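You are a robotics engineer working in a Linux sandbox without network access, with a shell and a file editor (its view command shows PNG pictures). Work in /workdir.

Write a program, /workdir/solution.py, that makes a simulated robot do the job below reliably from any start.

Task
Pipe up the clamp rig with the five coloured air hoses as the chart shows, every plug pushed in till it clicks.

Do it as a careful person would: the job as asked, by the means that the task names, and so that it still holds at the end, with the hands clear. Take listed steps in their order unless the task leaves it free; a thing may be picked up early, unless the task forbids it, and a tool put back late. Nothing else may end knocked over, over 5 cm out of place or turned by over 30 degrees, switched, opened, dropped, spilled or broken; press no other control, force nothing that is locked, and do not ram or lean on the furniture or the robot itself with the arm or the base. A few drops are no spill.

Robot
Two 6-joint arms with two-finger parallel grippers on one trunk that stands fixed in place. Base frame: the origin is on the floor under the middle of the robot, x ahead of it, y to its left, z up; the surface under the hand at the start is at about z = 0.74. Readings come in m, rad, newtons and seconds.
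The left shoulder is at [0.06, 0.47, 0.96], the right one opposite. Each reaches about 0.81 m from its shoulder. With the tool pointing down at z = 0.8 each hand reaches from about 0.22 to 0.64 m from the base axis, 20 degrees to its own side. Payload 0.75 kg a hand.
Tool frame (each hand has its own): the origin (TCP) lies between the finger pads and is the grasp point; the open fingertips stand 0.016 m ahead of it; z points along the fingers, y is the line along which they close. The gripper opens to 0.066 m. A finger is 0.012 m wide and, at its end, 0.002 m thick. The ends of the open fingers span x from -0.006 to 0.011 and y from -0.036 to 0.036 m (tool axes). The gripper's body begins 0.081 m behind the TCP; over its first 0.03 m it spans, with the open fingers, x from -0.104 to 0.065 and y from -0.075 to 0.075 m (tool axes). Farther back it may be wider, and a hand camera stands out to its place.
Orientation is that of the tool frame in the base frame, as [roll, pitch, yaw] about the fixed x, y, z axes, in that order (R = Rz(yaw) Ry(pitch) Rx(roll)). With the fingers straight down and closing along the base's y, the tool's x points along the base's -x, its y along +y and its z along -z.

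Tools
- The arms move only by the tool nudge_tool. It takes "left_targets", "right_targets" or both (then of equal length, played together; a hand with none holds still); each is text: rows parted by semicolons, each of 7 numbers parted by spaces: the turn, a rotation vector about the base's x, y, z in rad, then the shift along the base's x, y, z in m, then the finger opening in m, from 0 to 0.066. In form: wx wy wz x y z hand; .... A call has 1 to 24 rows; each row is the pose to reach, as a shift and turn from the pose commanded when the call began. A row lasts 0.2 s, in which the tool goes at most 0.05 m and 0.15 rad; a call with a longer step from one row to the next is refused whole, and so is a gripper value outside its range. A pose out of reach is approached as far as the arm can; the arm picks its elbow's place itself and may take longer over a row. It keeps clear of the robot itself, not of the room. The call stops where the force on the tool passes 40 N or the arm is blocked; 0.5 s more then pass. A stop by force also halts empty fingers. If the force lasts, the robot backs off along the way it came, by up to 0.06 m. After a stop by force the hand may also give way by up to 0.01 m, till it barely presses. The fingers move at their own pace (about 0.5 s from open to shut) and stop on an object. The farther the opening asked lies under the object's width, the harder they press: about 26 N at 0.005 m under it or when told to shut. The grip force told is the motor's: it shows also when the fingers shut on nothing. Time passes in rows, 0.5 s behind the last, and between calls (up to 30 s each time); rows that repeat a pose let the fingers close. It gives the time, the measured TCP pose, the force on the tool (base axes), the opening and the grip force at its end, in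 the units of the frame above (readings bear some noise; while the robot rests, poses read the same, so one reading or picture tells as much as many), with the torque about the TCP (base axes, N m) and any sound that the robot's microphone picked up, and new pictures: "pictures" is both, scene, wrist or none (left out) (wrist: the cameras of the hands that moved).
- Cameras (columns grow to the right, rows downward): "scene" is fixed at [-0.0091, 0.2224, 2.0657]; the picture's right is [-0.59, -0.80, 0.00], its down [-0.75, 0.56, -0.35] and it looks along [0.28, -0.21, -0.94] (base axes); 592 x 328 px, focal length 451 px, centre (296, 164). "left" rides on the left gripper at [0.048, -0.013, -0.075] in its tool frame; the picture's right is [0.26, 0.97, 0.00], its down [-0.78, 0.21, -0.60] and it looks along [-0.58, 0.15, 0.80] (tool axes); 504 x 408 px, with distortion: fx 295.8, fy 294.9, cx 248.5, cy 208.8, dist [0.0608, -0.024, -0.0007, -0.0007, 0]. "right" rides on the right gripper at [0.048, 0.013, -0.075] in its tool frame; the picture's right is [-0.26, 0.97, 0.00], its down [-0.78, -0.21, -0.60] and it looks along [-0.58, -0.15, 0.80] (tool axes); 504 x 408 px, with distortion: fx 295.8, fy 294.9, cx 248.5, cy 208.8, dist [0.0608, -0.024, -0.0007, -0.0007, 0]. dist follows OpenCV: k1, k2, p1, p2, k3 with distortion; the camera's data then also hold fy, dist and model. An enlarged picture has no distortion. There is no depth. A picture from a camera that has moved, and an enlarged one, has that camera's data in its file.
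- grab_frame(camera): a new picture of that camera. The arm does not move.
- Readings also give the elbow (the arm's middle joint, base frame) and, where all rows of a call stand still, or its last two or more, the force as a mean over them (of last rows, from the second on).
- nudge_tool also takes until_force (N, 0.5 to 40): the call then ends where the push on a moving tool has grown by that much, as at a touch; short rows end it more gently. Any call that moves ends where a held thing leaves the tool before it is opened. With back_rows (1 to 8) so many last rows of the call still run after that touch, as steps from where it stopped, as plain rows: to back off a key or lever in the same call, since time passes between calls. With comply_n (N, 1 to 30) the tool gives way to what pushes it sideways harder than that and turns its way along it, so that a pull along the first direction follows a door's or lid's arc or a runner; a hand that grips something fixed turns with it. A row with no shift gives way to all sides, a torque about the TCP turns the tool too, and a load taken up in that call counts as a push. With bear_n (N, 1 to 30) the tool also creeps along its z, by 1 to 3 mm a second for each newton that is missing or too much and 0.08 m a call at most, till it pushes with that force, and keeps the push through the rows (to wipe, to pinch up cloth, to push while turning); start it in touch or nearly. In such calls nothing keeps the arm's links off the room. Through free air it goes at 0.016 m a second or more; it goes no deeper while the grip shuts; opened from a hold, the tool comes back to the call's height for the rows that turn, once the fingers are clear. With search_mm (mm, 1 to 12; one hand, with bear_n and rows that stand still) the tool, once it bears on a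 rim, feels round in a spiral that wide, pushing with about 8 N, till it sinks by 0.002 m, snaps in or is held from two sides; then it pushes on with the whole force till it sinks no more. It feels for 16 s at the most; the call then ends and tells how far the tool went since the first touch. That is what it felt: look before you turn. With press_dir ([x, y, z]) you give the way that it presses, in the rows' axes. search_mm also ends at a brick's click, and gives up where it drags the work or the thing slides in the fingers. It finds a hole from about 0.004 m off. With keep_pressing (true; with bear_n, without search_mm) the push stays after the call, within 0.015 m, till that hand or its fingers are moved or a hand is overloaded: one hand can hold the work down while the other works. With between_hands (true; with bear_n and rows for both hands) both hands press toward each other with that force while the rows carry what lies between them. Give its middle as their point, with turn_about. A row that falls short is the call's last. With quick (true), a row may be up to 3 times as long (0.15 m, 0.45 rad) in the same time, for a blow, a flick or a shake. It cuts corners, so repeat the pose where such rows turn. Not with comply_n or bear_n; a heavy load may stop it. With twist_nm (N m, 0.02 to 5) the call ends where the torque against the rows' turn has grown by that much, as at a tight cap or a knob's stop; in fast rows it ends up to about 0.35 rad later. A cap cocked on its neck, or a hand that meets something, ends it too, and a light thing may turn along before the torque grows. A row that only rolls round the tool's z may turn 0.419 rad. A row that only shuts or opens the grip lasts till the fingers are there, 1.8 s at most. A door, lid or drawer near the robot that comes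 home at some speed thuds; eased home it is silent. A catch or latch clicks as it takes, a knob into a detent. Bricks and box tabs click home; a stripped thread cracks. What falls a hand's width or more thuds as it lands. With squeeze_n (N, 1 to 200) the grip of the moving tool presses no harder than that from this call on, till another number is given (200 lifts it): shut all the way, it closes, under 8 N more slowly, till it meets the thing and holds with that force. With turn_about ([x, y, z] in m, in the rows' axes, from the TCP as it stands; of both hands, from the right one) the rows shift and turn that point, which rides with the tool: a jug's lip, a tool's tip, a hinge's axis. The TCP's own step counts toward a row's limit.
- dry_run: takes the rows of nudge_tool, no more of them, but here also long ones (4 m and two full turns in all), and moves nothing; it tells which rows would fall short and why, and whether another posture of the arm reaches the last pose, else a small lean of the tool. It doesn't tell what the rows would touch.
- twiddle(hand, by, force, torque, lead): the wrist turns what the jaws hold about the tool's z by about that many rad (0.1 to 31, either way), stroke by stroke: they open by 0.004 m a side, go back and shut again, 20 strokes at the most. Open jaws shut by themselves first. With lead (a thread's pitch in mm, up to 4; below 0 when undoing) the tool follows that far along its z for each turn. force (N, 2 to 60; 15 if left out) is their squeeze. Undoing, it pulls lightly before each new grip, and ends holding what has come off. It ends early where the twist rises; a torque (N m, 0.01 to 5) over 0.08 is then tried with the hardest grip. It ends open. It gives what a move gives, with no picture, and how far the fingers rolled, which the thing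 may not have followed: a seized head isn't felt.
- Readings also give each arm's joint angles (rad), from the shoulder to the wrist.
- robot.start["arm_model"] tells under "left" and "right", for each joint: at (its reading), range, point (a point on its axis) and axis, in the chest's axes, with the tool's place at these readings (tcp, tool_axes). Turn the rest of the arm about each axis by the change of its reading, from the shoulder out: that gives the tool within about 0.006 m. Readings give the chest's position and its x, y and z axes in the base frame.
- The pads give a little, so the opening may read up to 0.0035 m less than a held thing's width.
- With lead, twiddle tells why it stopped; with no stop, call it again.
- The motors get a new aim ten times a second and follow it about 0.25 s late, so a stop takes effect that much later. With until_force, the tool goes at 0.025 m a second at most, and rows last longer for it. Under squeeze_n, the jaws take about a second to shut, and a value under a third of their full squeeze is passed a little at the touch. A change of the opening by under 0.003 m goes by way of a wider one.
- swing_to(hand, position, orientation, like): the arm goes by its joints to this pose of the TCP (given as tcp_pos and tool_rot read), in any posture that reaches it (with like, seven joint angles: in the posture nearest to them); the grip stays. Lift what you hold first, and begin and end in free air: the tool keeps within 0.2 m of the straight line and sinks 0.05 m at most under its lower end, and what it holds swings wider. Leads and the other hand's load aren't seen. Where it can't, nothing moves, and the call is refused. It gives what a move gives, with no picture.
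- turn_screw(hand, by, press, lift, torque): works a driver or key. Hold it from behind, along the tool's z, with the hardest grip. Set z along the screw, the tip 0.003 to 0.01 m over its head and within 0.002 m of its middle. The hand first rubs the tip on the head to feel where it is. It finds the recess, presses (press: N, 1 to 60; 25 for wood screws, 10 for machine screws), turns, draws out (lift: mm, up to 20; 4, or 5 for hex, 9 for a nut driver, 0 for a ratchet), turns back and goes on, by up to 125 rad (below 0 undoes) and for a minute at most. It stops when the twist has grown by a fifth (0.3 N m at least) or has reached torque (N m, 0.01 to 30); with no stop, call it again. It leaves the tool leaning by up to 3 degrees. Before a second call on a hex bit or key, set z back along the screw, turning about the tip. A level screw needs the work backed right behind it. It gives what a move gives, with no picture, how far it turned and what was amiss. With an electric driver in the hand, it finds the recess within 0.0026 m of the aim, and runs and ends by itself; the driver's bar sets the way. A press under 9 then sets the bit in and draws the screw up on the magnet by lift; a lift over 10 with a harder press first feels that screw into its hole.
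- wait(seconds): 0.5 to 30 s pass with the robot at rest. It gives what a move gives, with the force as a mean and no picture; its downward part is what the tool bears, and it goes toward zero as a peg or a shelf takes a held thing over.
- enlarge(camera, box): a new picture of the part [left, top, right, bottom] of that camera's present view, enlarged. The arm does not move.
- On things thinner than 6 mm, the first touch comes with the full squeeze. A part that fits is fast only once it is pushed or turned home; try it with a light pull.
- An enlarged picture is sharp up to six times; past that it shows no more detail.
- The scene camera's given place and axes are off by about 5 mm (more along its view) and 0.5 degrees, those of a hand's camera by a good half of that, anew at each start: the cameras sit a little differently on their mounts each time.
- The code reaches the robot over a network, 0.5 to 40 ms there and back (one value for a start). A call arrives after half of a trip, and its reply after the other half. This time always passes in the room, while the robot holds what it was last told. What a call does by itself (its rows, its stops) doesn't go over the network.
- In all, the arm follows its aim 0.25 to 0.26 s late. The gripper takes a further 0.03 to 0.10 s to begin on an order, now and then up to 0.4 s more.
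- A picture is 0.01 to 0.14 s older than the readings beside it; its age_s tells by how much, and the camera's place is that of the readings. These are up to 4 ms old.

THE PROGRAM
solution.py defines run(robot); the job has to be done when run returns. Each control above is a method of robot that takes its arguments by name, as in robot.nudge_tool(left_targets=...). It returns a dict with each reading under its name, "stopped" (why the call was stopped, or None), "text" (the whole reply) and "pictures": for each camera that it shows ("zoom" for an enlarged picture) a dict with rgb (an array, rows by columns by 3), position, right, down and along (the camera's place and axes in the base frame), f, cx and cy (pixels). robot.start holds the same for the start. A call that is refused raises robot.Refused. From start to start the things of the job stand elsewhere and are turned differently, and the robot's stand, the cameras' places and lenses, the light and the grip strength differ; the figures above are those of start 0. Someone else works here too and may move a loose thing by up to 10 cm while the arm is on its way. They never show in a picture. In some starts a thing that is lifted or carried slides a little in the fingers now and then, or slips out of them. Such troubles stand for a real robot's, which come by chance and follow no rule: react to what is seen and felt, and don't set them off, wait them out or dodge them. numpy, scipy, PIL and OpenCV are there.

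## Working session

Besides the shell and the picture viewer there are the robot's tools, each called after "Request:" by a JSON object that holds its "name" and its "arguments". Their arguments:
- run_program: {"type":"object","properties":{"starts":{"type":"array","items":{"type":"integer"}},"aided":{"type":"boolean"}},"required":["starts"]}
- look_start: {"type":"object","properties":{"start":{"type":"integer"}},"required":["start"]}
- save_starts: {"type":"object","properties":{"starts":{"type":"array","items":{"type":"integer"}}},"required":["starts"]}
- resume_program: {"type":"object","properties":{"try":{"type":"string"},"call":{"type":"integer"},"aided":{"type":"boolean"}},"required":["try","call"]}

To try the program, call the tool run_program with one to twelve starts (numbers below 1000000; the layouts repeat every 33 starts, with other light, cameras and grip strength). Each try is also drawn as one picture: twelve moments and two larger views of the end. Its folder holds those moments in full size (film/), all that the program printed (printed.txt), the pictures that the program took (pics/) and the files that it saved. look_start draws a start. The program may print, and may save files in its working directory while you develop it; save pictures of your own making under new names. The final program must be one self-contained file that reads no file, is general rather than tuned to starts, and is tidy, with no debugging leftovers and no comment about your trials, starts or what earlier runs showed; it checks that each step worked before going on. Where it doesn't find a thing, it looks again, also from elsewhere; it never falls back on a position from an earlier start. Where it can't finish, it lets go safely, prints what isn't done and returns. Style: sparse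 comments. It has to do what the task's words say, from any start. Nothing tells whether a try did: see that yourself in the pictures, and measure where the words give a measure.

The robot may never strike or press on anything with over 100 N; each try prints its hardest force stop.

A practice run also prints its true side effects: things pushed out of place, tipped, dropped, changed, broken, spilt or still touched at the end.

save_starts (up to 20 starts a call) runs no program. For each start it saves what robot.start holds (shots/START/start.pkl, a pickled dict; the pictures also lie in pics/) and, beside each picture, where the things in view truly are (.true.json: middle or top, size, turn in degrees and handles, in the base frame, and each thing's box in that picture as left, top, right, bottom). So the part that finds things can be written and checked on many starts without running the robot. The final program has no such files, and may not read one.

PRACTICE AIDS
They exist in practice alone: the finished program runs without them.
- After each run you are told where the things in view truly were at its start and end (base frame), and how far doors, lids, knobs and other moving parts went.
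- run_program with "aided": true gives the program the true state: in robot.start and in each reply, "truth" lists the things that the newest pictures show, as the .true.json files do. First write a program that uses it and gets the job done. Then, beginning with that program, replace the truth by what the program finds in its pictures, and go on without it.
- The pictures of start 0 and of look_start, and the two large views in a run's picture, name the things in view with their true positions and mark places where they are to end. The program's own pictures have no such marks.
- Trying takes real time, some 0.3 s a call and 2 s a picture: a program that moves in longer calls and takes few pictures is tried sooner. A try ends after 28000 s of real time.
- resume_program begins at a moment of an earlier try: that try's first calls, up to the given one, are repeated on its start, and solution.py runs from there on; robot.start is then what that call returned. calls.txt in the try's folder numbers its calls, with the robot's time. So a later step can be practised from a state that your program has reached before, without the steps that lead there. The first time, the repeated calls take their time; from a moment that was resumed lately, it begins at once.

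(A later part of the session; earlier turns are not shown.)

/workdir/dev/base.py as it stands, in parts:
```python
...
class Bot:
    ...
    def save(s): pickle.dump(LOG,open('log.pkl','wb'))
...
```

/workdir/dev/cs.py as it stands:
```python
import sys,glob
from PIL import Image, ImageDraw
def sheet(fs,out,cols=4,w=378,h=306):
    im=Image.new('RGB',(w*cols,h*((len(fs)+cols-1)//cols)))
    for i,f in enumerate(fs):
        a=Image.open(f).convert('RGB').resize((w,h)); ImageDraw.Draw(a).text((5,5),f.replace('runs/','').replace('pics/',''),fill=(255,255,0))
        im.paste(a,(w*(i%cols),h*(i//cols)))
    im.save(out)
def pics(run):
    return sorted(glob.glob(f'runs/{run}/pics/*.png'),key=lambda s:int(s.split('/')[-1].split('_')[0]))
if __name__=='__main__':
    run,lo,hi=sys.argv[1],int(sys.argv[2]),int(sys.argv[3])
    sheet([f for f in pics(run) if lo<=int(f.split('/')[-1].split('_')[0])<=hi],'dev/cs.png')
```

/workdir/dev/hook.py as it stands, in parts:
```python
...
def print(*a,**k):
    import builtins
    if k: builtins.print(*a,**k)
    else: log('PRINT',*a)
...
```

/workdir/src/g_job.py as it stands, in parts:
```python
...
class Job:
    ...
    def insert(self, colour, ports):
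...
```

View /workdir/runs/059_start496/film.png

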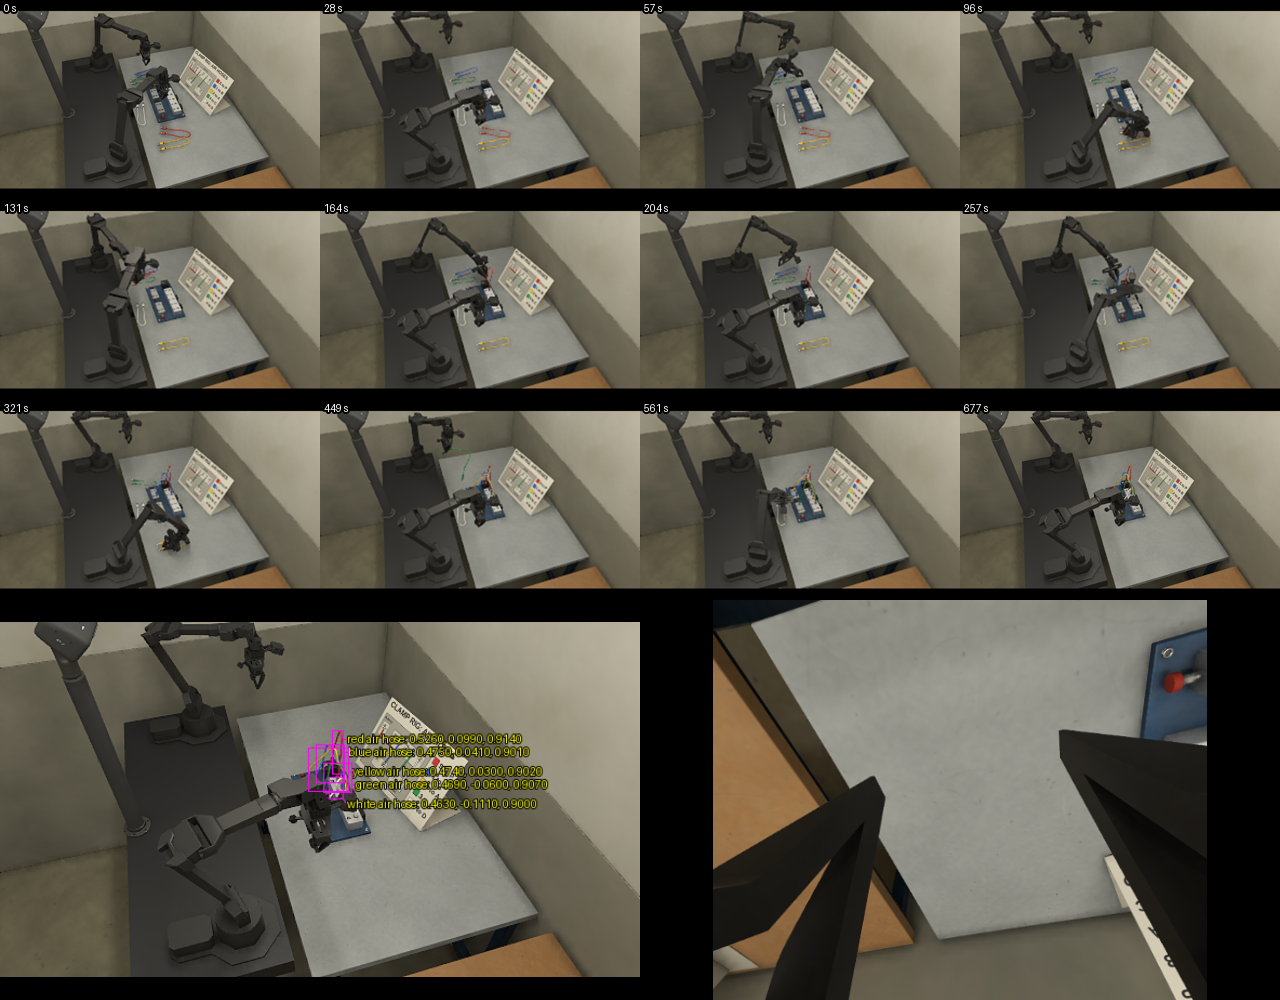

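```bash
cd /workdir; python3 - <<'E'
import sys; sys.path.insert(0,'dev')
from cs import sheet,pics
from PIL import Image
n=lambda f:int(f.split('/')[-1].split('_')[0])
im=Image.new('RGB',(1500,600))
for i,r in enumerate(('059_start496','059_start499')):
    f=[f for f in pics(r) if f.endswith('right.png')][-1]
    im.paste(Image.open(f).convert('RGB').crop((180,20,430,220)).resize((750,600),Image.BICUBIC),(750*i,0))
im.save('dev/cs2.png')
fs=[f for f in pics('059_start505') if 700<=n(f)<=1000 and 'zoom' in f]; print(len(fs))
sheet(fs[:36],'dev/cs.png',6,270,220)
E
```

```text
22
```

View /workdir/dev/cs2.png

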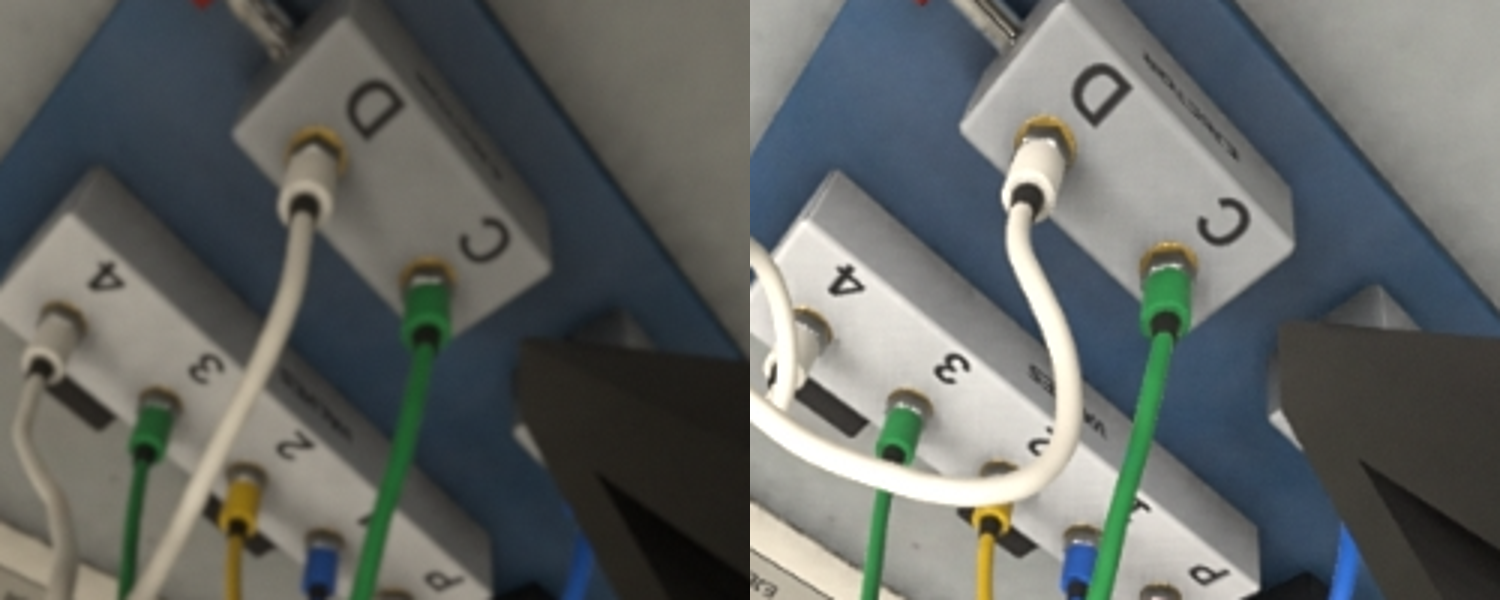

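View /workdir/dev/cs.png

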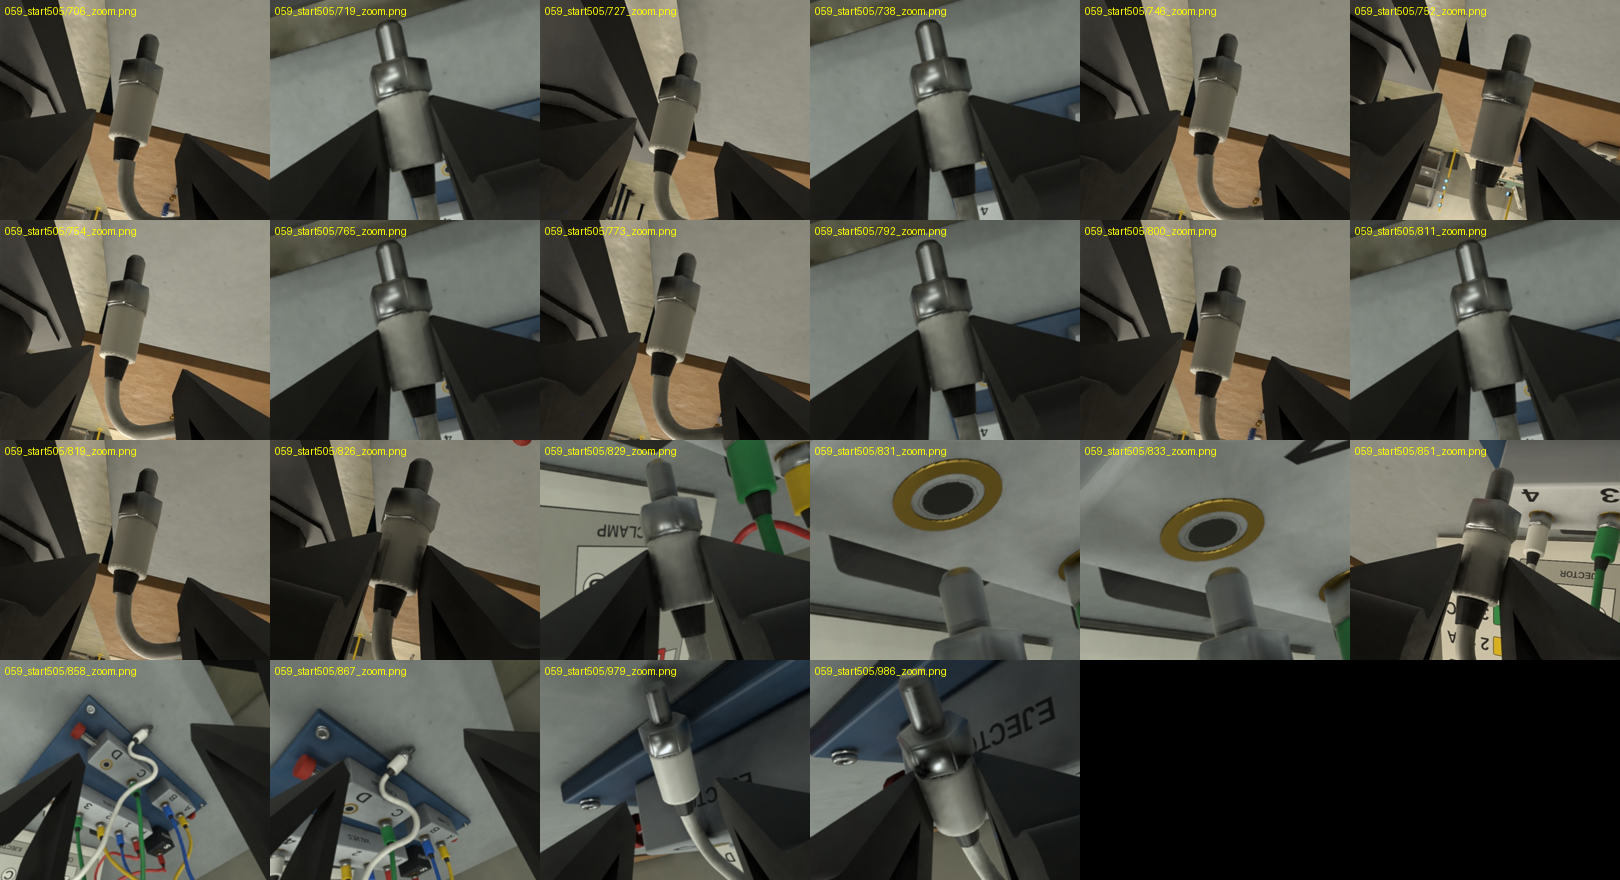

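```bash
cd /workdir; md5sum solution.py dev/solution_059.py; cat src/*.py | md5sum; ls -d runs/06* 2>/dev/null
```

```text
c87743ce78133fa45799f40e7a60bbe3  solution.py
c87743ce78133fa45799f40e7a60bbe3  dev/solution_059.py
c87743ce78133fa45799f40e7a60bbe3  -
```

Request:
{"name": "run_program", "arguments": {"starts": [502,503,504,506,507,508,509,510,511,512,513]}}

```text
start 502: the program ran to its end; ended at 735 s after 496 calls; force stops 0; side effects: none; picture: runs/060_start502/film.png
truly, at the start (base frame, m): red air hose middle [0.485, -0.274, 0.744]; red hose plug middle [0.381, -0.315, 0.747], turned -170.0 degrees; red hose plug middle [0.374, -0.274, 0.747], turned -169.0 degrees; blue air hose middle [0.393, 0.375, 0.744]; blue hose plug middle [0.287, 0.339, 0.747], turned -173.0 degrees; blue hose plug middle [0.281, 0.38, 0.747], turned -171.0 degrees; yellow air hose middle [0.465, -0.473, 0.744]; yellow hose plug middle [0.36, -0.433, 0.747], turned 149.0 degrees; yellow hose plug middle [0.381, -0.398, 0.747], turned 149.0 degrees; green air hose middle [0.458, 0.241, 0.744]; green hose plug middle [0.364, 0.18, 0.747], turned -159.0 degrees; green hose plug middle [0.348, 0.219, 0.747], turned -157.0 degrees; white air hose middle [0.272, -0.098, 0.744]; white hose plug middle [0.231, 0.005, 0.747], turned 102.0 degrees; white hose plug middle [0.272, 0.014, 0.747], turned 103.0 degrees; hose chart middle [0.696, 0.056, 0.873], turned -97.0 degrees
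truly, at the end (base frame, m): red air hose middle [0.474, 0.05, 0.914]; red hose plug middle [0.468, 0.011, 0.8], turned 22.0 degrees; red hose plug middle [0.468, 0.095, 0.81], turned -38.0 degrees; blue air hose middle [0.426, -0.009, 0.901]; blue hose plug middle [0.468, -0.037, 0.8], turned 96.0 degrees; blue hose plug middle [0.36, -0.017, 0.8], turned -82.0 degrees; yellow air hose middle [0.409, -0.026, 0.896]; yellow hose plug middle [0.36, 0.036, 0.801], turned 69.0 degrees; yellow hose plug middle [0.468, -0.085, 0.8], turned 72.0 degrees; green air hose middle [0.419, -0.111, 0.908]; green hose plug middle [0.468, -0.133, 0.8], turned 98.0 degrees; green hose plug middle [0.36, -0.108, 0.801], turned -17.0 degrees; white air hose middle [0.415, -0.166, 0.899]; white hose plug middle [0.361, -0.162, 0.8], turned 91.0 degrees; white hose plug middle [0.467, -0.181, 0.8], turned 76.0 degrees
All five hoses have clicked in at both ends.

start 503: the program ran to its end; ended at 1116 s after 661 calls; force stops 0; side effects: none; picture: runs/060_start503/film.png
truly, at the start (base frame, m): red air hose middle [0.374, -0.255, 0.744]; red hose plug middle [0.271, -0.234, 0.747], turned 170.0 degrees; red hose plug middle [0.279, -0.192, 0.747], turned 169.0 degrees; blue air hose middle [0.5, 0.351, 0.744]; blue hose plug middle [0.41, 0.285, 0.747], turned -155.0 degrees; blue hose plug middle [0.392, 0.323, 0.747], turned -154.0 degrees; yellow air hose middle [0.491, -0.365, 0.744]; yellow hose plug middle [0.384, -0.4, 0.747], turned -173.0 degrees; yellow hose plug middle [0.379, -0.358, 0.747], turned -172.0 degrees; green air hose middle [0.392, 0.154, 0.746]; green hose plug middle [0.294, 0.116, 0.747], turned 101.0 degrees; green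 hose plug middle [0.319, 0.149, 0.748], turned -39.0 degrees; white air hose middle [0.318, -0.099, 0.744]; white hose plug middle [0.272, 0.003, 0.747], turned 102.0 degrees; white hose plug middle [0.313, 0.013, 0.747], turned 104.0 degrees
truly, at the end (base frame, m): red air hose middle [0.511, 0.035, 0.911]; red hose plug middle [0.518, 0.011, 0.8], turned 9.0 degrees; red hose plug middle [0.518, 0.095, 0.81], turned -67.0 degrees; blue air hose middle [0.473, -0.017, 0.904]; blue hose plug middle [0.518, -0.037, 0.8], turned 90.0 degrees; blue hose plug middle [0.41, -0.017, 0.8], turned -78.0 degrees; yellow air hose middle [0.447, -0.033, 0.888]; yellow hose plug middle [0.41, 0.037, 0.8], turned 81.0 degrees; yellow hose plug middle [0.518, -0.085, 0.8], turned 67.0 degrees; green air hose middle [0.449, -0.071, 0.874]; green hose plug middle [0.518, -0.133, 0.8], turned 66.0 degrees; green hose plug middle [0.41, -0.108, 0.801], turned -14.0 degrees; white air hose middle [0.466, -0.169, 0.908]; white hose plug middle [0.518, -0.181, 0.8], turned 56.0 degrees; white hose plug middle [0.41, -0.162, 0.8], turned 79.0 degrees
green hose: something is in the way to the green plug
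green hose: the plug in the right hand is not held
green hose: something is in the way to the green plug
All five hoses have clicked in at both ends.

start 504: the program ran to its end; ended at 859 s after 568 calls; force stops 0; side effects: none; picture: runs/060_start504/film.png
truly, at the start (base frame, m): red air hose middle [0.324, -0.319, 0.744]; red hose plug middle [0.213, -0.306, 0.747], turned 164.0 degrees; red hose plug middle [0.225, -0.266, 0.747], turned 163.0 degrees; blue air hose middle [0.35, 0.363, 0.744]; blue hose plug middle [0.254, 0.307, 0.747], turned -161.0 degrees; blue hose plug middle [0.239, 0.346, 0.747], turned -160.0 degrees; yellow air hose middle [0.473, -0.443, 0.744]; yellow hose plug middle [0.373, -0.395, 0.747], turned 141.0 degrees; yellow hose plug middle [0.395, -0.362, 0.749], turned 92.0 degrees; green air hose middle [0.485, 0.164, 0.744]; green hose plug middle [0.372, 0.163, 0.747], turned 168.0 degrees; green hose plug middle [0.381, 0.204, 0.747], turned 168.0 degrees; white air hose middle [0.272, -0.158, 0.744]; white hose plug middle [0.214, -0.071, 0.747], turned 128.0 degrees; white hose plug middle [0.248, -0.046, 0.747], turned 126.0 degrees; hose chart middle [0.688, -0.147, 0.873], turned -103.0 degrees
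truly, at the end (base frame, m): red air hose middle [0.474, 0.047, 0.914]; red hose plug middle [0.468, 0.011, 0.8], turned 24.0 degrees; red hose plug middle [0.468, 0.095, 0.811], turned -83.0 degrees; blue air hose middle [0.425, -0.011, 0.903]; blue hose plug middle [0.468, -0.037, 0.8], turned 87.0 degrees; blue hose plug middle [0.36, -0.016, 0.801], turned -73.0 degrees; yellow air hose middle [0.424, -0.02, 0.903]; yellow hose plug middle [0.468, -0.085, 0.8], turned 59.0 degrees; yellow hose plug middle [0.36, 0.037, 0.801], turned -65.0 degrees; green air hose middle [0.417, -0.113, 0.908]; green hose plug middle [0.468, -0.133, 0.8], turned 100.0 degrees; white air hose middle [0.428, -0.168, 0.906]; white hose plug middle [0.468, -0.181, 0.8], turned 67.0 degrees; white hose plug middle [0.36, -0.162, 0.801], turned 111.0 degrees
white hose: the plug in the right hand sits too steeply and has to be gripped anew
All five hoses have clicked in at both ends.

start 506: the program ran to its end; ended at 932 s after 603 calls; force stops 0; side effects: none; picture: runs/060_start506/film.png
truly, at the start (base frame, m): red air hose middle [0.419, -0.26, 0.744]; red hose plug middle [0.308, -0.271, 0.747], turned 175.0 degrees; red hose plug middle [0.312, -0.229, 0.747], turned 175.0 degrees; blue air hose middle [0.591, 0.259, 0.744]; blue hose plug middle [0.48, 0.245, 0.747], turned 175.0 degrees; blue hose plug middle [0.483, 0.287, 0.747], turned 177.0 degrees; yellow air hose middle [0.526, -0.389, 0.744]; yellow hose plug middle [0.417, -0.417, 0.747], turned -177.0 degrees; yellow hose plug middle [0.415, -0.375, 0.747], turned -176.0 degrees; green air hose middle [0.425, 0.141, 0.744]; green hose plug middle [0.316, 0.114, 0.748], turned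 161.0 degrees; green hose plug middle [0.333, 0.152, 0.747], turned 154.0 degrees; white air hose middle [0.296, -0.103, 0.744]; white hose plug middle [0.32, 0.006, 0.747], turned 65.0 degrees; white hose plug middle [0.358, -0.01, 0.747], turned 67.0 degrees; hose chart middle [0.785, 0.044, 0.873], turned -79.0 degrees
truly, at the end (base frame, m): red air hose middle [0.573, 0.049, 0.914]; red hose plug middle [0.568, 0.011, 0.8], turned 62.0 degrees; red hose plug middle [0.568, 0.095, 0.81], turned -37.0 degrees; blue air hose middle [0.506, -0.058, 0.897]; blue hose plug middle [0.567, -0.037, 0.8], turned 100.0 degrees; blue hose plug middle [0.46, -0.017, 0.8], turned -19.0 degrees; yellow air hose middle [0.516, -0.019, 0.897]; yellow hose plug middle [0.46, 0.037, 0.8], turned 114.0 degrees; yellow hose plug middle [0.568, -0.084, 0.8], turned 66.0 degrees; green air hose middle [0.505, -0.101, 0.901]; green hose plug middle [0.568, -0.133, 0.8], turned 67.0 degrees; green hose plug middle [0.46, -0.108, 0.8], turned -13.0 degrees; white air hose middle [0.506, -0.141, 0.889]; white hose plug middle [0.46, -0.163, 0.8], turned 152.0 degrees; white hose plug middle [0.567, -0.181, 0.8], turned 81.0 degrees
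red hose: the plug in the left hand didn't click into port S
white hose: no loose white plug was found that can be gripped
All five hoses have clicked in at both ends.

start 507: the program ran to its end; ended at 731 s after 496 calls; force stops 0; side effects: none; picture: runs/060_start507/film.png
truly, at the start (base frame, m): red air hose middle [0.545, -0.278, 0.744]; red hose plug middle [0.442, -0.322, 0.747], turned -168.0 degrees; red hose plug middle [0.433, -0.281, 0.747], turned -167.0 degrees; blue air hose middle [0.512, 0.313, 0.744]; blue hose plug middle [0.404, 0.342, 0.747], turned 154.0 degrees; blue hose plug middle [0.422, 0.38, 0.747], turned 155.0 degrees; yellow air hose middle [0.448, -0.521, 0.744]; yellow hose plug middle [0.342, -0.483, 0.747], turned 150.0 degrees; yellow hose plug middle [0.363, -0.447, 0.747], turned 151.0 degrees; green air hose middle [0.485, 0.19, 0.744]; green hose plug middle [0.373, 0.19, 0.747], turned 168.0 degrees; green hose plug middle [0.381, 0.232, 0.747], turned 169.0 degrees; white air hose middle [0.282, -0.193, 0.744]; white hose plug middle [0.273, -0.081, 0.747], turned 83.0 degrees; white hose plug middle [0.315, -0.086, 0.747], turned 84.0 degrees
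truly, at the end (base frame, m): red air hose middle [0.502, 0.056, 0.906]; red hose plug middle [0.518, 0.095, 0.81], turned 137.0 degrees; red hose plug middle [0.517, 0.011, 0.8], turned 12.0 degrees; blue air hose middle [0.463, -0.029, 0.908]; blue hose plug middle [0.41, -0.017, 0.8], turned -83.0 degrees; blue hose plug middle [0.518, -0.037, 0.8], turned -64.0 degrees; yellow air hose middle [0.482, -0.014, 0.897]; yellow hose plug middle [0.518, -0.084, 0.8], turned 68.0 degrees; yellow hose plug middle [0.41, 0.037, 0.8], turned -107.0 degrees; green air hose middle [0.469, -0.111, 0.907]; green hose plug middle [0.518, -0.133, 0.8], turned 88.0 degrees; green hose plug middle [0.41, -0.107, 0.8], turned -8.0 degrees; white air hose middle [0.465, -0.165, 0.908]; white hose plug middle [0.518, -0.181, 0.8], turned 78.0 degrees; white hose plug middle [0.41, -0.162, 0.8], turned 88.0 degrees
All five hoses have clicked in at both ends.

start 508: the program ran to its end; ended at 735 s after 499 calls; force stops 0; side effects: none; picture: runs/060_start508/film.png
truly, at the start (base frame, m): red air hose middle [0.373, -0.26, 0.744]; red hose plug middle [0.263, -0.245, 0.747], turned 164.0 degrees; red hose plug middle [0.275, -0.205, 0.747], turned 164.0 degrees; blue air hose middle [0.542, 0.382, 0.744]; blue hose plug middle [0.437, 0.344, 0.747], turned -172.0 degrees; blue hose plug middle [0.43, 0.385, 0.747], turned -170.0 degrees; yellow air hose middle [0.449, -0.37, 0.744]; yellow hose plug middle [0.361, -0.439, 0.747], turned -152.0 degrees; yellow hose plug middle [0.341, -0.402, 0.747], turned -152.0 degrees; green air hose middle [0.377, 0.187, 0.744]; green hose plug middle [0.271, 0.152, 0.747], turned -174.0 degrees; green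 hose plug middle [0.266, 0.193, 0.747], turned -172.0 degrees; white air hose middle [0.255, -0.042, 0.744]; white hose plug middle [0.272, 0.069, 0.747], turned 69.0 degrees; white hose plug middle [0.312, 0.055, 0.747], turned 71.0 degrees
truly, at the end (base frame, m): red air hose middle [0.525, 0.047, 0.914]; red hose plug middle [0.518, 0.011, 0.8], turned 25.0 degrees; red hose plug middle [0.518, 0.095, 0.81], turned -22.0 degrees; blue air hose middle [0.474, -0.01, 0.902]; blue hose plug middle [0.518, -0.037, 0.801], turned 97.0 degrees; blue hose plug middle [0.41, -0.017, 0.8], turned -79.0 degrees; yellow air hose middle [0.473, -0.021, 0.902]; yellow hose plug middle [0.518, -0.085, 0.8], turned 66.0 degrees; yellow hose plug middle [0.41, 0.037, 0.8], turned -100.0 degrees; green air hose middle [0.471, -0.111, 0.907]; green hose plug middle [0.518, -0.133, 0.8], turned 90.0 degrees; green hose plug middle [0.411, -0.108, 0.8], turned -17.0 degrees; white air hose middle [0.466, -0.166, 0.9]; white hose plug middle [0.411, -0.162, 0.8], turned 111.0 degrees; white hose plug middle [0.517, -0.181, 0.8], turned 77.0 degrees
All five hoses have clicked in at both ends.

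start 509: the program ran to its end; ended at 771 s after 536 calls; force stops 0; side effects: none; picture: runs/060_start509/film.png
truly, at the start (base frame, m): red air hose middle [0.493, -0.303, 0.744]; red hose plug middle [0.382, -0.312, 0.747], turned 173.0 degrees; red hose plug middle [0.387, -0.27, 0.747], turned 174.0 degrees; blue air hose middle [0.394, 0.328, 0.744]; blue hose plug middle [0.289, 0.29, 0.747], turned -172.0 degrees; blue hose plug middle [0.282, 0.332, 0.747], turned -170.0 degrees; yellow air hose middle [0.403, -0.402, 0.744]; yellow hose plug middle [0.292, -0.384, 0.747], turned 160.0 degrees; yellow hose plug middle [0.307, -0.345, 0.747], turned 161.0 degrees; green air hose middle [0.504, 0.232, 0.744]; green hose plug middle [0.396, 0.202, 0.747], turned -177.0 degrees; green hose plug middle [0.392, 0.244, 0.747], turned -175.0 degrees; white air hose middle [0.283, -0.037, 0.744]; white hose plug middle [0.283, 0.075, 0.747], turned 78.0 degrees; white hose plug middle [0.324, 0.067, 0.747], turned 80.0 degrees; hose chart middle [0.779, -0.033, 0.873], turned -82.0 degrees
truly, at the end (base frame, m): red air hose middle [0.523, 0.044, 0.914]; red hose plug middle [0.518, 0.011, 0.8], turned 19.0 degrees; red hose plug middle [0.518, 0.095, 0.81], turned -89.0 degrees; blue air hose middle [0.473, -0.015, 0.903]; blue hose plug middle [0.518, -0.037, 0.8], turned 90.0 degrees; blue hose plug middle [0.41, -0.017, 0.8], turned -77.0 degrees; yellow air hose middle [0.457, -0.025, 0.896]; yellow hose plug middle [0.41, 0.037, 0.8], turned 103.0 degrees; yellow hose plug middle [0.518, -0.085, 0.8], turned 68.0 degrees; green air hose middle [0.472, -0.112, 0.907]; green hose plug middle [0.518, -0.133, 0.8], turned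 73.0 degrees; green hose plug middle [0.41, -0.107, 0.801], turned -22.0 degrees; white air hose middle [0.463, -0.161, 0.908]; white hose plug middle [0.518, -0.181, 0.8], turned 76.0 degrees; white hose plug middle [0.41, -0.162, 0.8], turned 91.0 degrees
green hose: the plug in the left hand didn't click into port C
All five hoses have clicked in at both ends.

start 510: the program ran to its end; ended at 725 s after 488 calls; force stops 0; side effects: none; picture: runs/060_start510/film.png
truly, at the start (base frame, m): red air hose middle [0.378, -0.298, 0.744]; red hose plug middle [0.276, -0.342, 0.747], turned -167.0 degrees; red hose plug middle [0.267, -0.301, 0.747], turned -167.0 degrees; blue air hose middle [0.512, 0.275, 0.744]; blue hose plug middle [0.4, 0.264, 0.747], turned 174.0 degrees; blue hose plug middle [0.404, 0.306, 0.747], turned 176.0 degrees; yellow air hose middle [0.428, -0.464, 0.744]; yellow hose plug middle [0.323, -0.422, 0.747], turned 147.0 degrees; yellow hose plug middle [0.346, -0.387, 0.747], turned 148.0 degrees; green air hose middle [0.385, 0.165, 0.744]; green hose plug middle [0.274, 0.192, 0.747], turned 145.0 degrees; green hose plug middle [0.299, 0.226, 0.747], turned 144.0 degrees; white air hose middle [0.317, -0.069, 0.744]; white hose plug middle [0.284, 0.038, 0.747], turned 95.0 degrees; white hose plug middle [0.325, 0.042, 0.747], turned 97.0 degrees
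truly, at the end (base frame, m): red air hose middle [0.522, 0.046, 0.914]; red hose plug middle [0.518, 0.011, 0.8], turned 19.0 degrees; red hose plug middle [0.518, 0.095, 0.81], turned -78.0 degrees; blue air hose middle [0.474, -0.008, 0.902]; blue hose plug middle [0.518, -0.037, 0.8], turned 93.0 degrees; blue hose plug middle [0.41, -0.017, 0.801], turned -72.0 degrees; yellow air hose middle [0.473, -0.021, 0.902]; yellow hose plug middle [0.518, -0.085, 0.8], turned 65.0 degrees; yellow hose plug middle [0.41, 0.037, 0.8], turned -102.0 degrees; green air hose middle [0.463, -0.098, 0.903]; green hose plug middle [0.518, -0.133, 0.8], turned 91.0 degrees; green hose plug middle [0.41, -0.107, 0.8], turned -22.0 degrees; white air hose middle [0.463, -0.17, 0.909]; white hose plug middle [0.517, -0.181, 0.8], turned 52.0 degrees; white hose plug middle [0.41, -0.162, 0.8], turned 78.0 degrees
All five hoses have clicked in at both ends.

start 511: the program ran to its end; ended at 717 s after 484 calls; force stops 0; side effects: none; picture: runs/060_start511/film.png
truly, at the start (base frame, m): red air hose middle [0.437, -0.32, 0.744]; red hose plug middle [0.327, -0.295, 0.747], turned 158.0 degrees; red hose plug middle [0.345, -0.258, 0.747], turned 157.0 degrees; blue air hose middle [0.509, 0.322, 0.744]; blue hose plug middle [0.401, 0.306, 0.747], turned 177.0 degrees; blue hose plug middle [0.399, 0.327, 0.747], turned -173.0 degrees; yellow air hose middle [0.479, -0.361, 0.75]; yellow hose plug middle [0.426, -0.453, 0.749], turned 76.0 degrees; yellow hose plug middle [0.404, -0.441, 0.748], turned -139.0 degrees; green air hose middle [0.426, 0.242, 0.744]; green hose plug middle [0.323, 0.192, 0.747], turned -164.0 degrees; green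 hose plug middle [0.316, 0.233, 0.747], turned -161.0 degrees; white air hose middle [0.342, -0.094, 0.744]; white hose plug middle [0.334, 0.018, 0.747], turned 82.0 degrees; white hose plug middle [0.375, 0.013, 0.747], turned 84.0 degrees
truly, at the end (base frame, m): red air hose middle [0.573, 0.047, 0.914]; red hose plug middle [0.568, 0.011, 0.8], turned 58.0 degrees; red hose plug middle [0.568, 0.095, 0.81], turned -84.0 degrees; blue air hose middle [0.525, -0.012, 0.902]; blue hose plug middle [0.568, -0.037, 0.8], turned 80.0 degrees; blue hose plug middle [0.46, -0.017, 0.8], turned -73.0 degrees; yellow air hose middle [0.521, -0.021, 0.901]; yellow hose plug middle [0.46, 0.037, 0.8], turned 78.0 degrees; yellow hose plug middle [0.568, -0.085, 0.8], turned -133.0 degrees; green air hose middle [0.519, -0.112, 0.907]; green hose plug middle [0.568, -0.133, 0.8], turned 83.0 degrees; green hose plug middle [0.46, -0.108, 0.8], turned -20.0 degrees; white air hose middle [0.515, -0.166, 0.908]; white hose plug middle [0.568, -0.181, 0.8], turned 66.0 degrees; white hose plug middle [0.46, -0.162, 0.8], turned 70.0 degrees
All five hoses have clicked in at both ends.

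start 512: the program ran to its end; ended at 850 s after 598 calls; force stops 0; side effects: none; picture: runs/060_start512/film.png
truly, at the start (base frame, m): red air hose middle [0.379, -0.349, 0.744]; red hose plug middle [0.269, -0.333, 0.747], turned 161.0 degrees; red hose plug middle [0.283, -0.293, 0.747], turned 161.0 degrees; blue air hose middle [0.537, 0.35, 0.744]; blue hose plug middle [0.439, 0.294, 0.747], turned -162.0 degrees; blue hose plug middle [0.426, 0.334, 0.747], turned -161.0 degrees; yellow air hose middle [0.444, -0.417, 0.744]; yellow hose plug middle [0.347, -0.474, 0.747], turned -161.0 degrees; yellow hose plug middle [0.333, -0.434, 0.747], turned -160.0 degrees; green air hose middle [0.39, 0.221, 0.744]; green hose plug middle [0.296, 0.162, 0.747], turned -160.0 degrees; green hose plug middle [0.28, 0.201, 0.747], turned -158.0 degrees; white air hose middle [0.266, -0.081, 0.744]; white hose plug middle [0.284, 0.03, 0.747], turned 69.0 degrees; white hose plug middle [0.324, 0.015, 0.747], turned 70.0 degrees; hose chart middle [0.742, -0.007, 0.873], turned -81.0 degrees
truly, at the end (base frame, m): red air hose middle [0.522, 0.045, 0.914]; red hose plug middle [0.518, 0.011, 0.8], turned 20.0 degrees; red hose plug middle [0.518, 0.095, 0.81], turned -95.0 degrees; blue air hose middle [0.474, -0.01, 0.902]; blue hose plug middle [0.517, -0.037, 0.801], turned 97.0 degrees; blue hose plug middle [0.41, -0.016, 0.8], turned -76.0 degrees; yellow air hose middle [0.457, -0.026, 0.895]; yellow hose plug middle [0.41, 0.037, 0.8], turned 81.0 degrees; yellow hose plug middle [0.518, -0.085, 0.8], turned 59.0 degrees; green air hose middle [0.469, -0.111, 0.908]; green hose plug middle [0.518, -0.133, 0.8], turned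 91.0 degrees; green hose plug middle [0.41, -0.107, 0.801], turned -9.0 degrees; white air hose middle [0.462, -0.168, 0.908]; white hose plug middle [0.518, -0.181, 0.8], turned 88.0 degrees; white hose plug middle [0.41, -0.161, 0.8], turned 111.0 degrees
green hose: the plug in the left hand didn't click into port C
All five hoses have clicked in at both ends.

start 513: the program ran to its end; ended at 916 s after 589 calls; force stops 0; side effects: none; picture: runs/060_start513/film.png
truly, at the start (base frame, m): red air hose middle [0.535, -0.324, 0.744]; red hose plug middle [0.424, -0.317, 0.747], turned 166.0 degrees; red hose plug middle [0.434, -0.277, 0.747], turned 166.0 degrees; blue air hose middle [0.4, 0.288, 0.744]; blue hose plug middle [0.289, 0.278, 0.747], turned 173.0 degrees; blue hose plug middle [0.293, 0.32, 0.747], turned 175.0 degrees; yellow air hose middle [0.399, -0.45, 0.744]; yellow hose plug middle [0.287, -0.447, 0.747], turned 168.0 degrees; yellow hose plug middle [0.296, -0.406, 0.747], turned 169.0 degrees; green air hose middle [0.464, 0.166, 0.744]; green hose plug middle [0.352, 0.188, 0.747], turned 151.0 degrees; green hose plug middle [0.372, 0.225, 0.747], turned 151.0 degrees; white air hose middle [0.318, -0.017, 0.744]; white hose plug middle [0.282, 0.089, 0.747], turned 96.0 degrees; white hose plug middle [0.324, 0.095, 0.747], turned 98.0 degrees; hose chart middle [0.743, -0.139, 0.873], turned -71.0 degrees
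truly, at the end (base frame, m): red air hose middle [0.525, 0.044, 0.913]; red hose plug middle [0.518, 0.011, 0.8], turned 19.0 degrees; red hose plug middle [0.518, 0.095, 0.81], turned -95.0 degrees; blue air hose middle [0.475, -0.011, 0.902]; blue hose plug middle [0.518, -0.037, 0.8], turned 88.0 degrees; blue hose plug middle [0.41, -0.017, 0.8], turned -78.0 degrees; yellow air hose middle [0.473, -0.02, 0.902]; yellow hose plug middle [0.518, -0.085, 0.8], turned 67.0 degrees; yellow hose plug middle [0.41, 0.037, 0.8], turned -101.0 degrees; green air hose middle [0.465, -0.103, 0.906]; green hose plug middle [0.518, -0.133, 0.8], turned 95.0 degrees; green hose plug middle [0.41, -0.107, 0.8], turned -12.0 degrees; white air hose middle [0.467, -0.168, 0.908]; white hose plug middle [0.518, -0.181, 0.8], turned 81.0 degrees; white hose plug middle [0.41, -0.161, 0.8], turned 116.0 degrees
white hose: the plug in the right hand is not held
white hose: the plug in the right hand is not held
All five hoses have clicked in at both ends.
```

```bash
cd /workdir; md5sum solution.py; ls; ls -d */*060_start504* 2>/dev/null; cat dev/cs.py | head -40
```

```text
c87743ce78133fa45799f40e7a60bbe3  solution.py
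__pycache__
dev
pics
runs
shots
solution.py
src
src_024
src_026
src_027
src_031
src_032
src_033
src_034
src_036
src_039
src_046
src_053
src_059
start0
runs/060_start504
import sys,glob
from PIL import Image, ImageDraw
def sheet(fs,out,cols=4,w=378,h=306):
    im=Image.new('RGB',(w*cols,h*((len(fs)+cols-1)//cols)))
    for i,f in enumerate(fs):
        a=Image.open(f).convert('RGB').resize((w,h)); ImageDraw.Draw(a).text((5,5),f.replace('runs/','').replace('pics/',''),fill=(255,255,0))
        im.paste(a,(w*(i%cols),h*(i//cols)))
    im.save(out)
def pics(run):
    return sorted(glob.glob(f'runs/{run}/pics/*.png'),key=lambda s:int(s.split('/')[-1].split('_')[0]))
if __name__=='__main__':
    run,lo,hi=sys.argv[1],int(sys.argv[2]),int(sys.argv[3])
    sheet([f for f in pics(run) if lo<=int(f.split('/')[-1].split('_')[0])<=hi],'dev/cs.png')
```

```bash
cd /workdir; python -c "
import sys; sys.path.insert(0,'dev')
from cs import pics
from PIL import Image
fs=[f for f in pics('060_start504') if f.endswith('_right.png')]
print(fs[-3:])
a=Image.open(fs[-1]).convert('RGB')
c=a.crop((180,20,430,220)).resize((750,600),Image.LANCZOS)
im=Image.new('RGB',(750+741,600)); im.paste(c,(0,0)); im.paste(a.resize((741,600)),(750,0)); im.save('dev/chk504.png')
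"; tail -15 runs/060_start504/printed.txt
```

```text
['runs/060_start504/pics/574_right.png', 'runs/060_start504/pics/616_right.png', 'runs/060_start504/pics/618_right.png']
white hose: the plug in the right hand sits too steeply and has to be gripped anew
All five hoses have clicked in at both ends.
```

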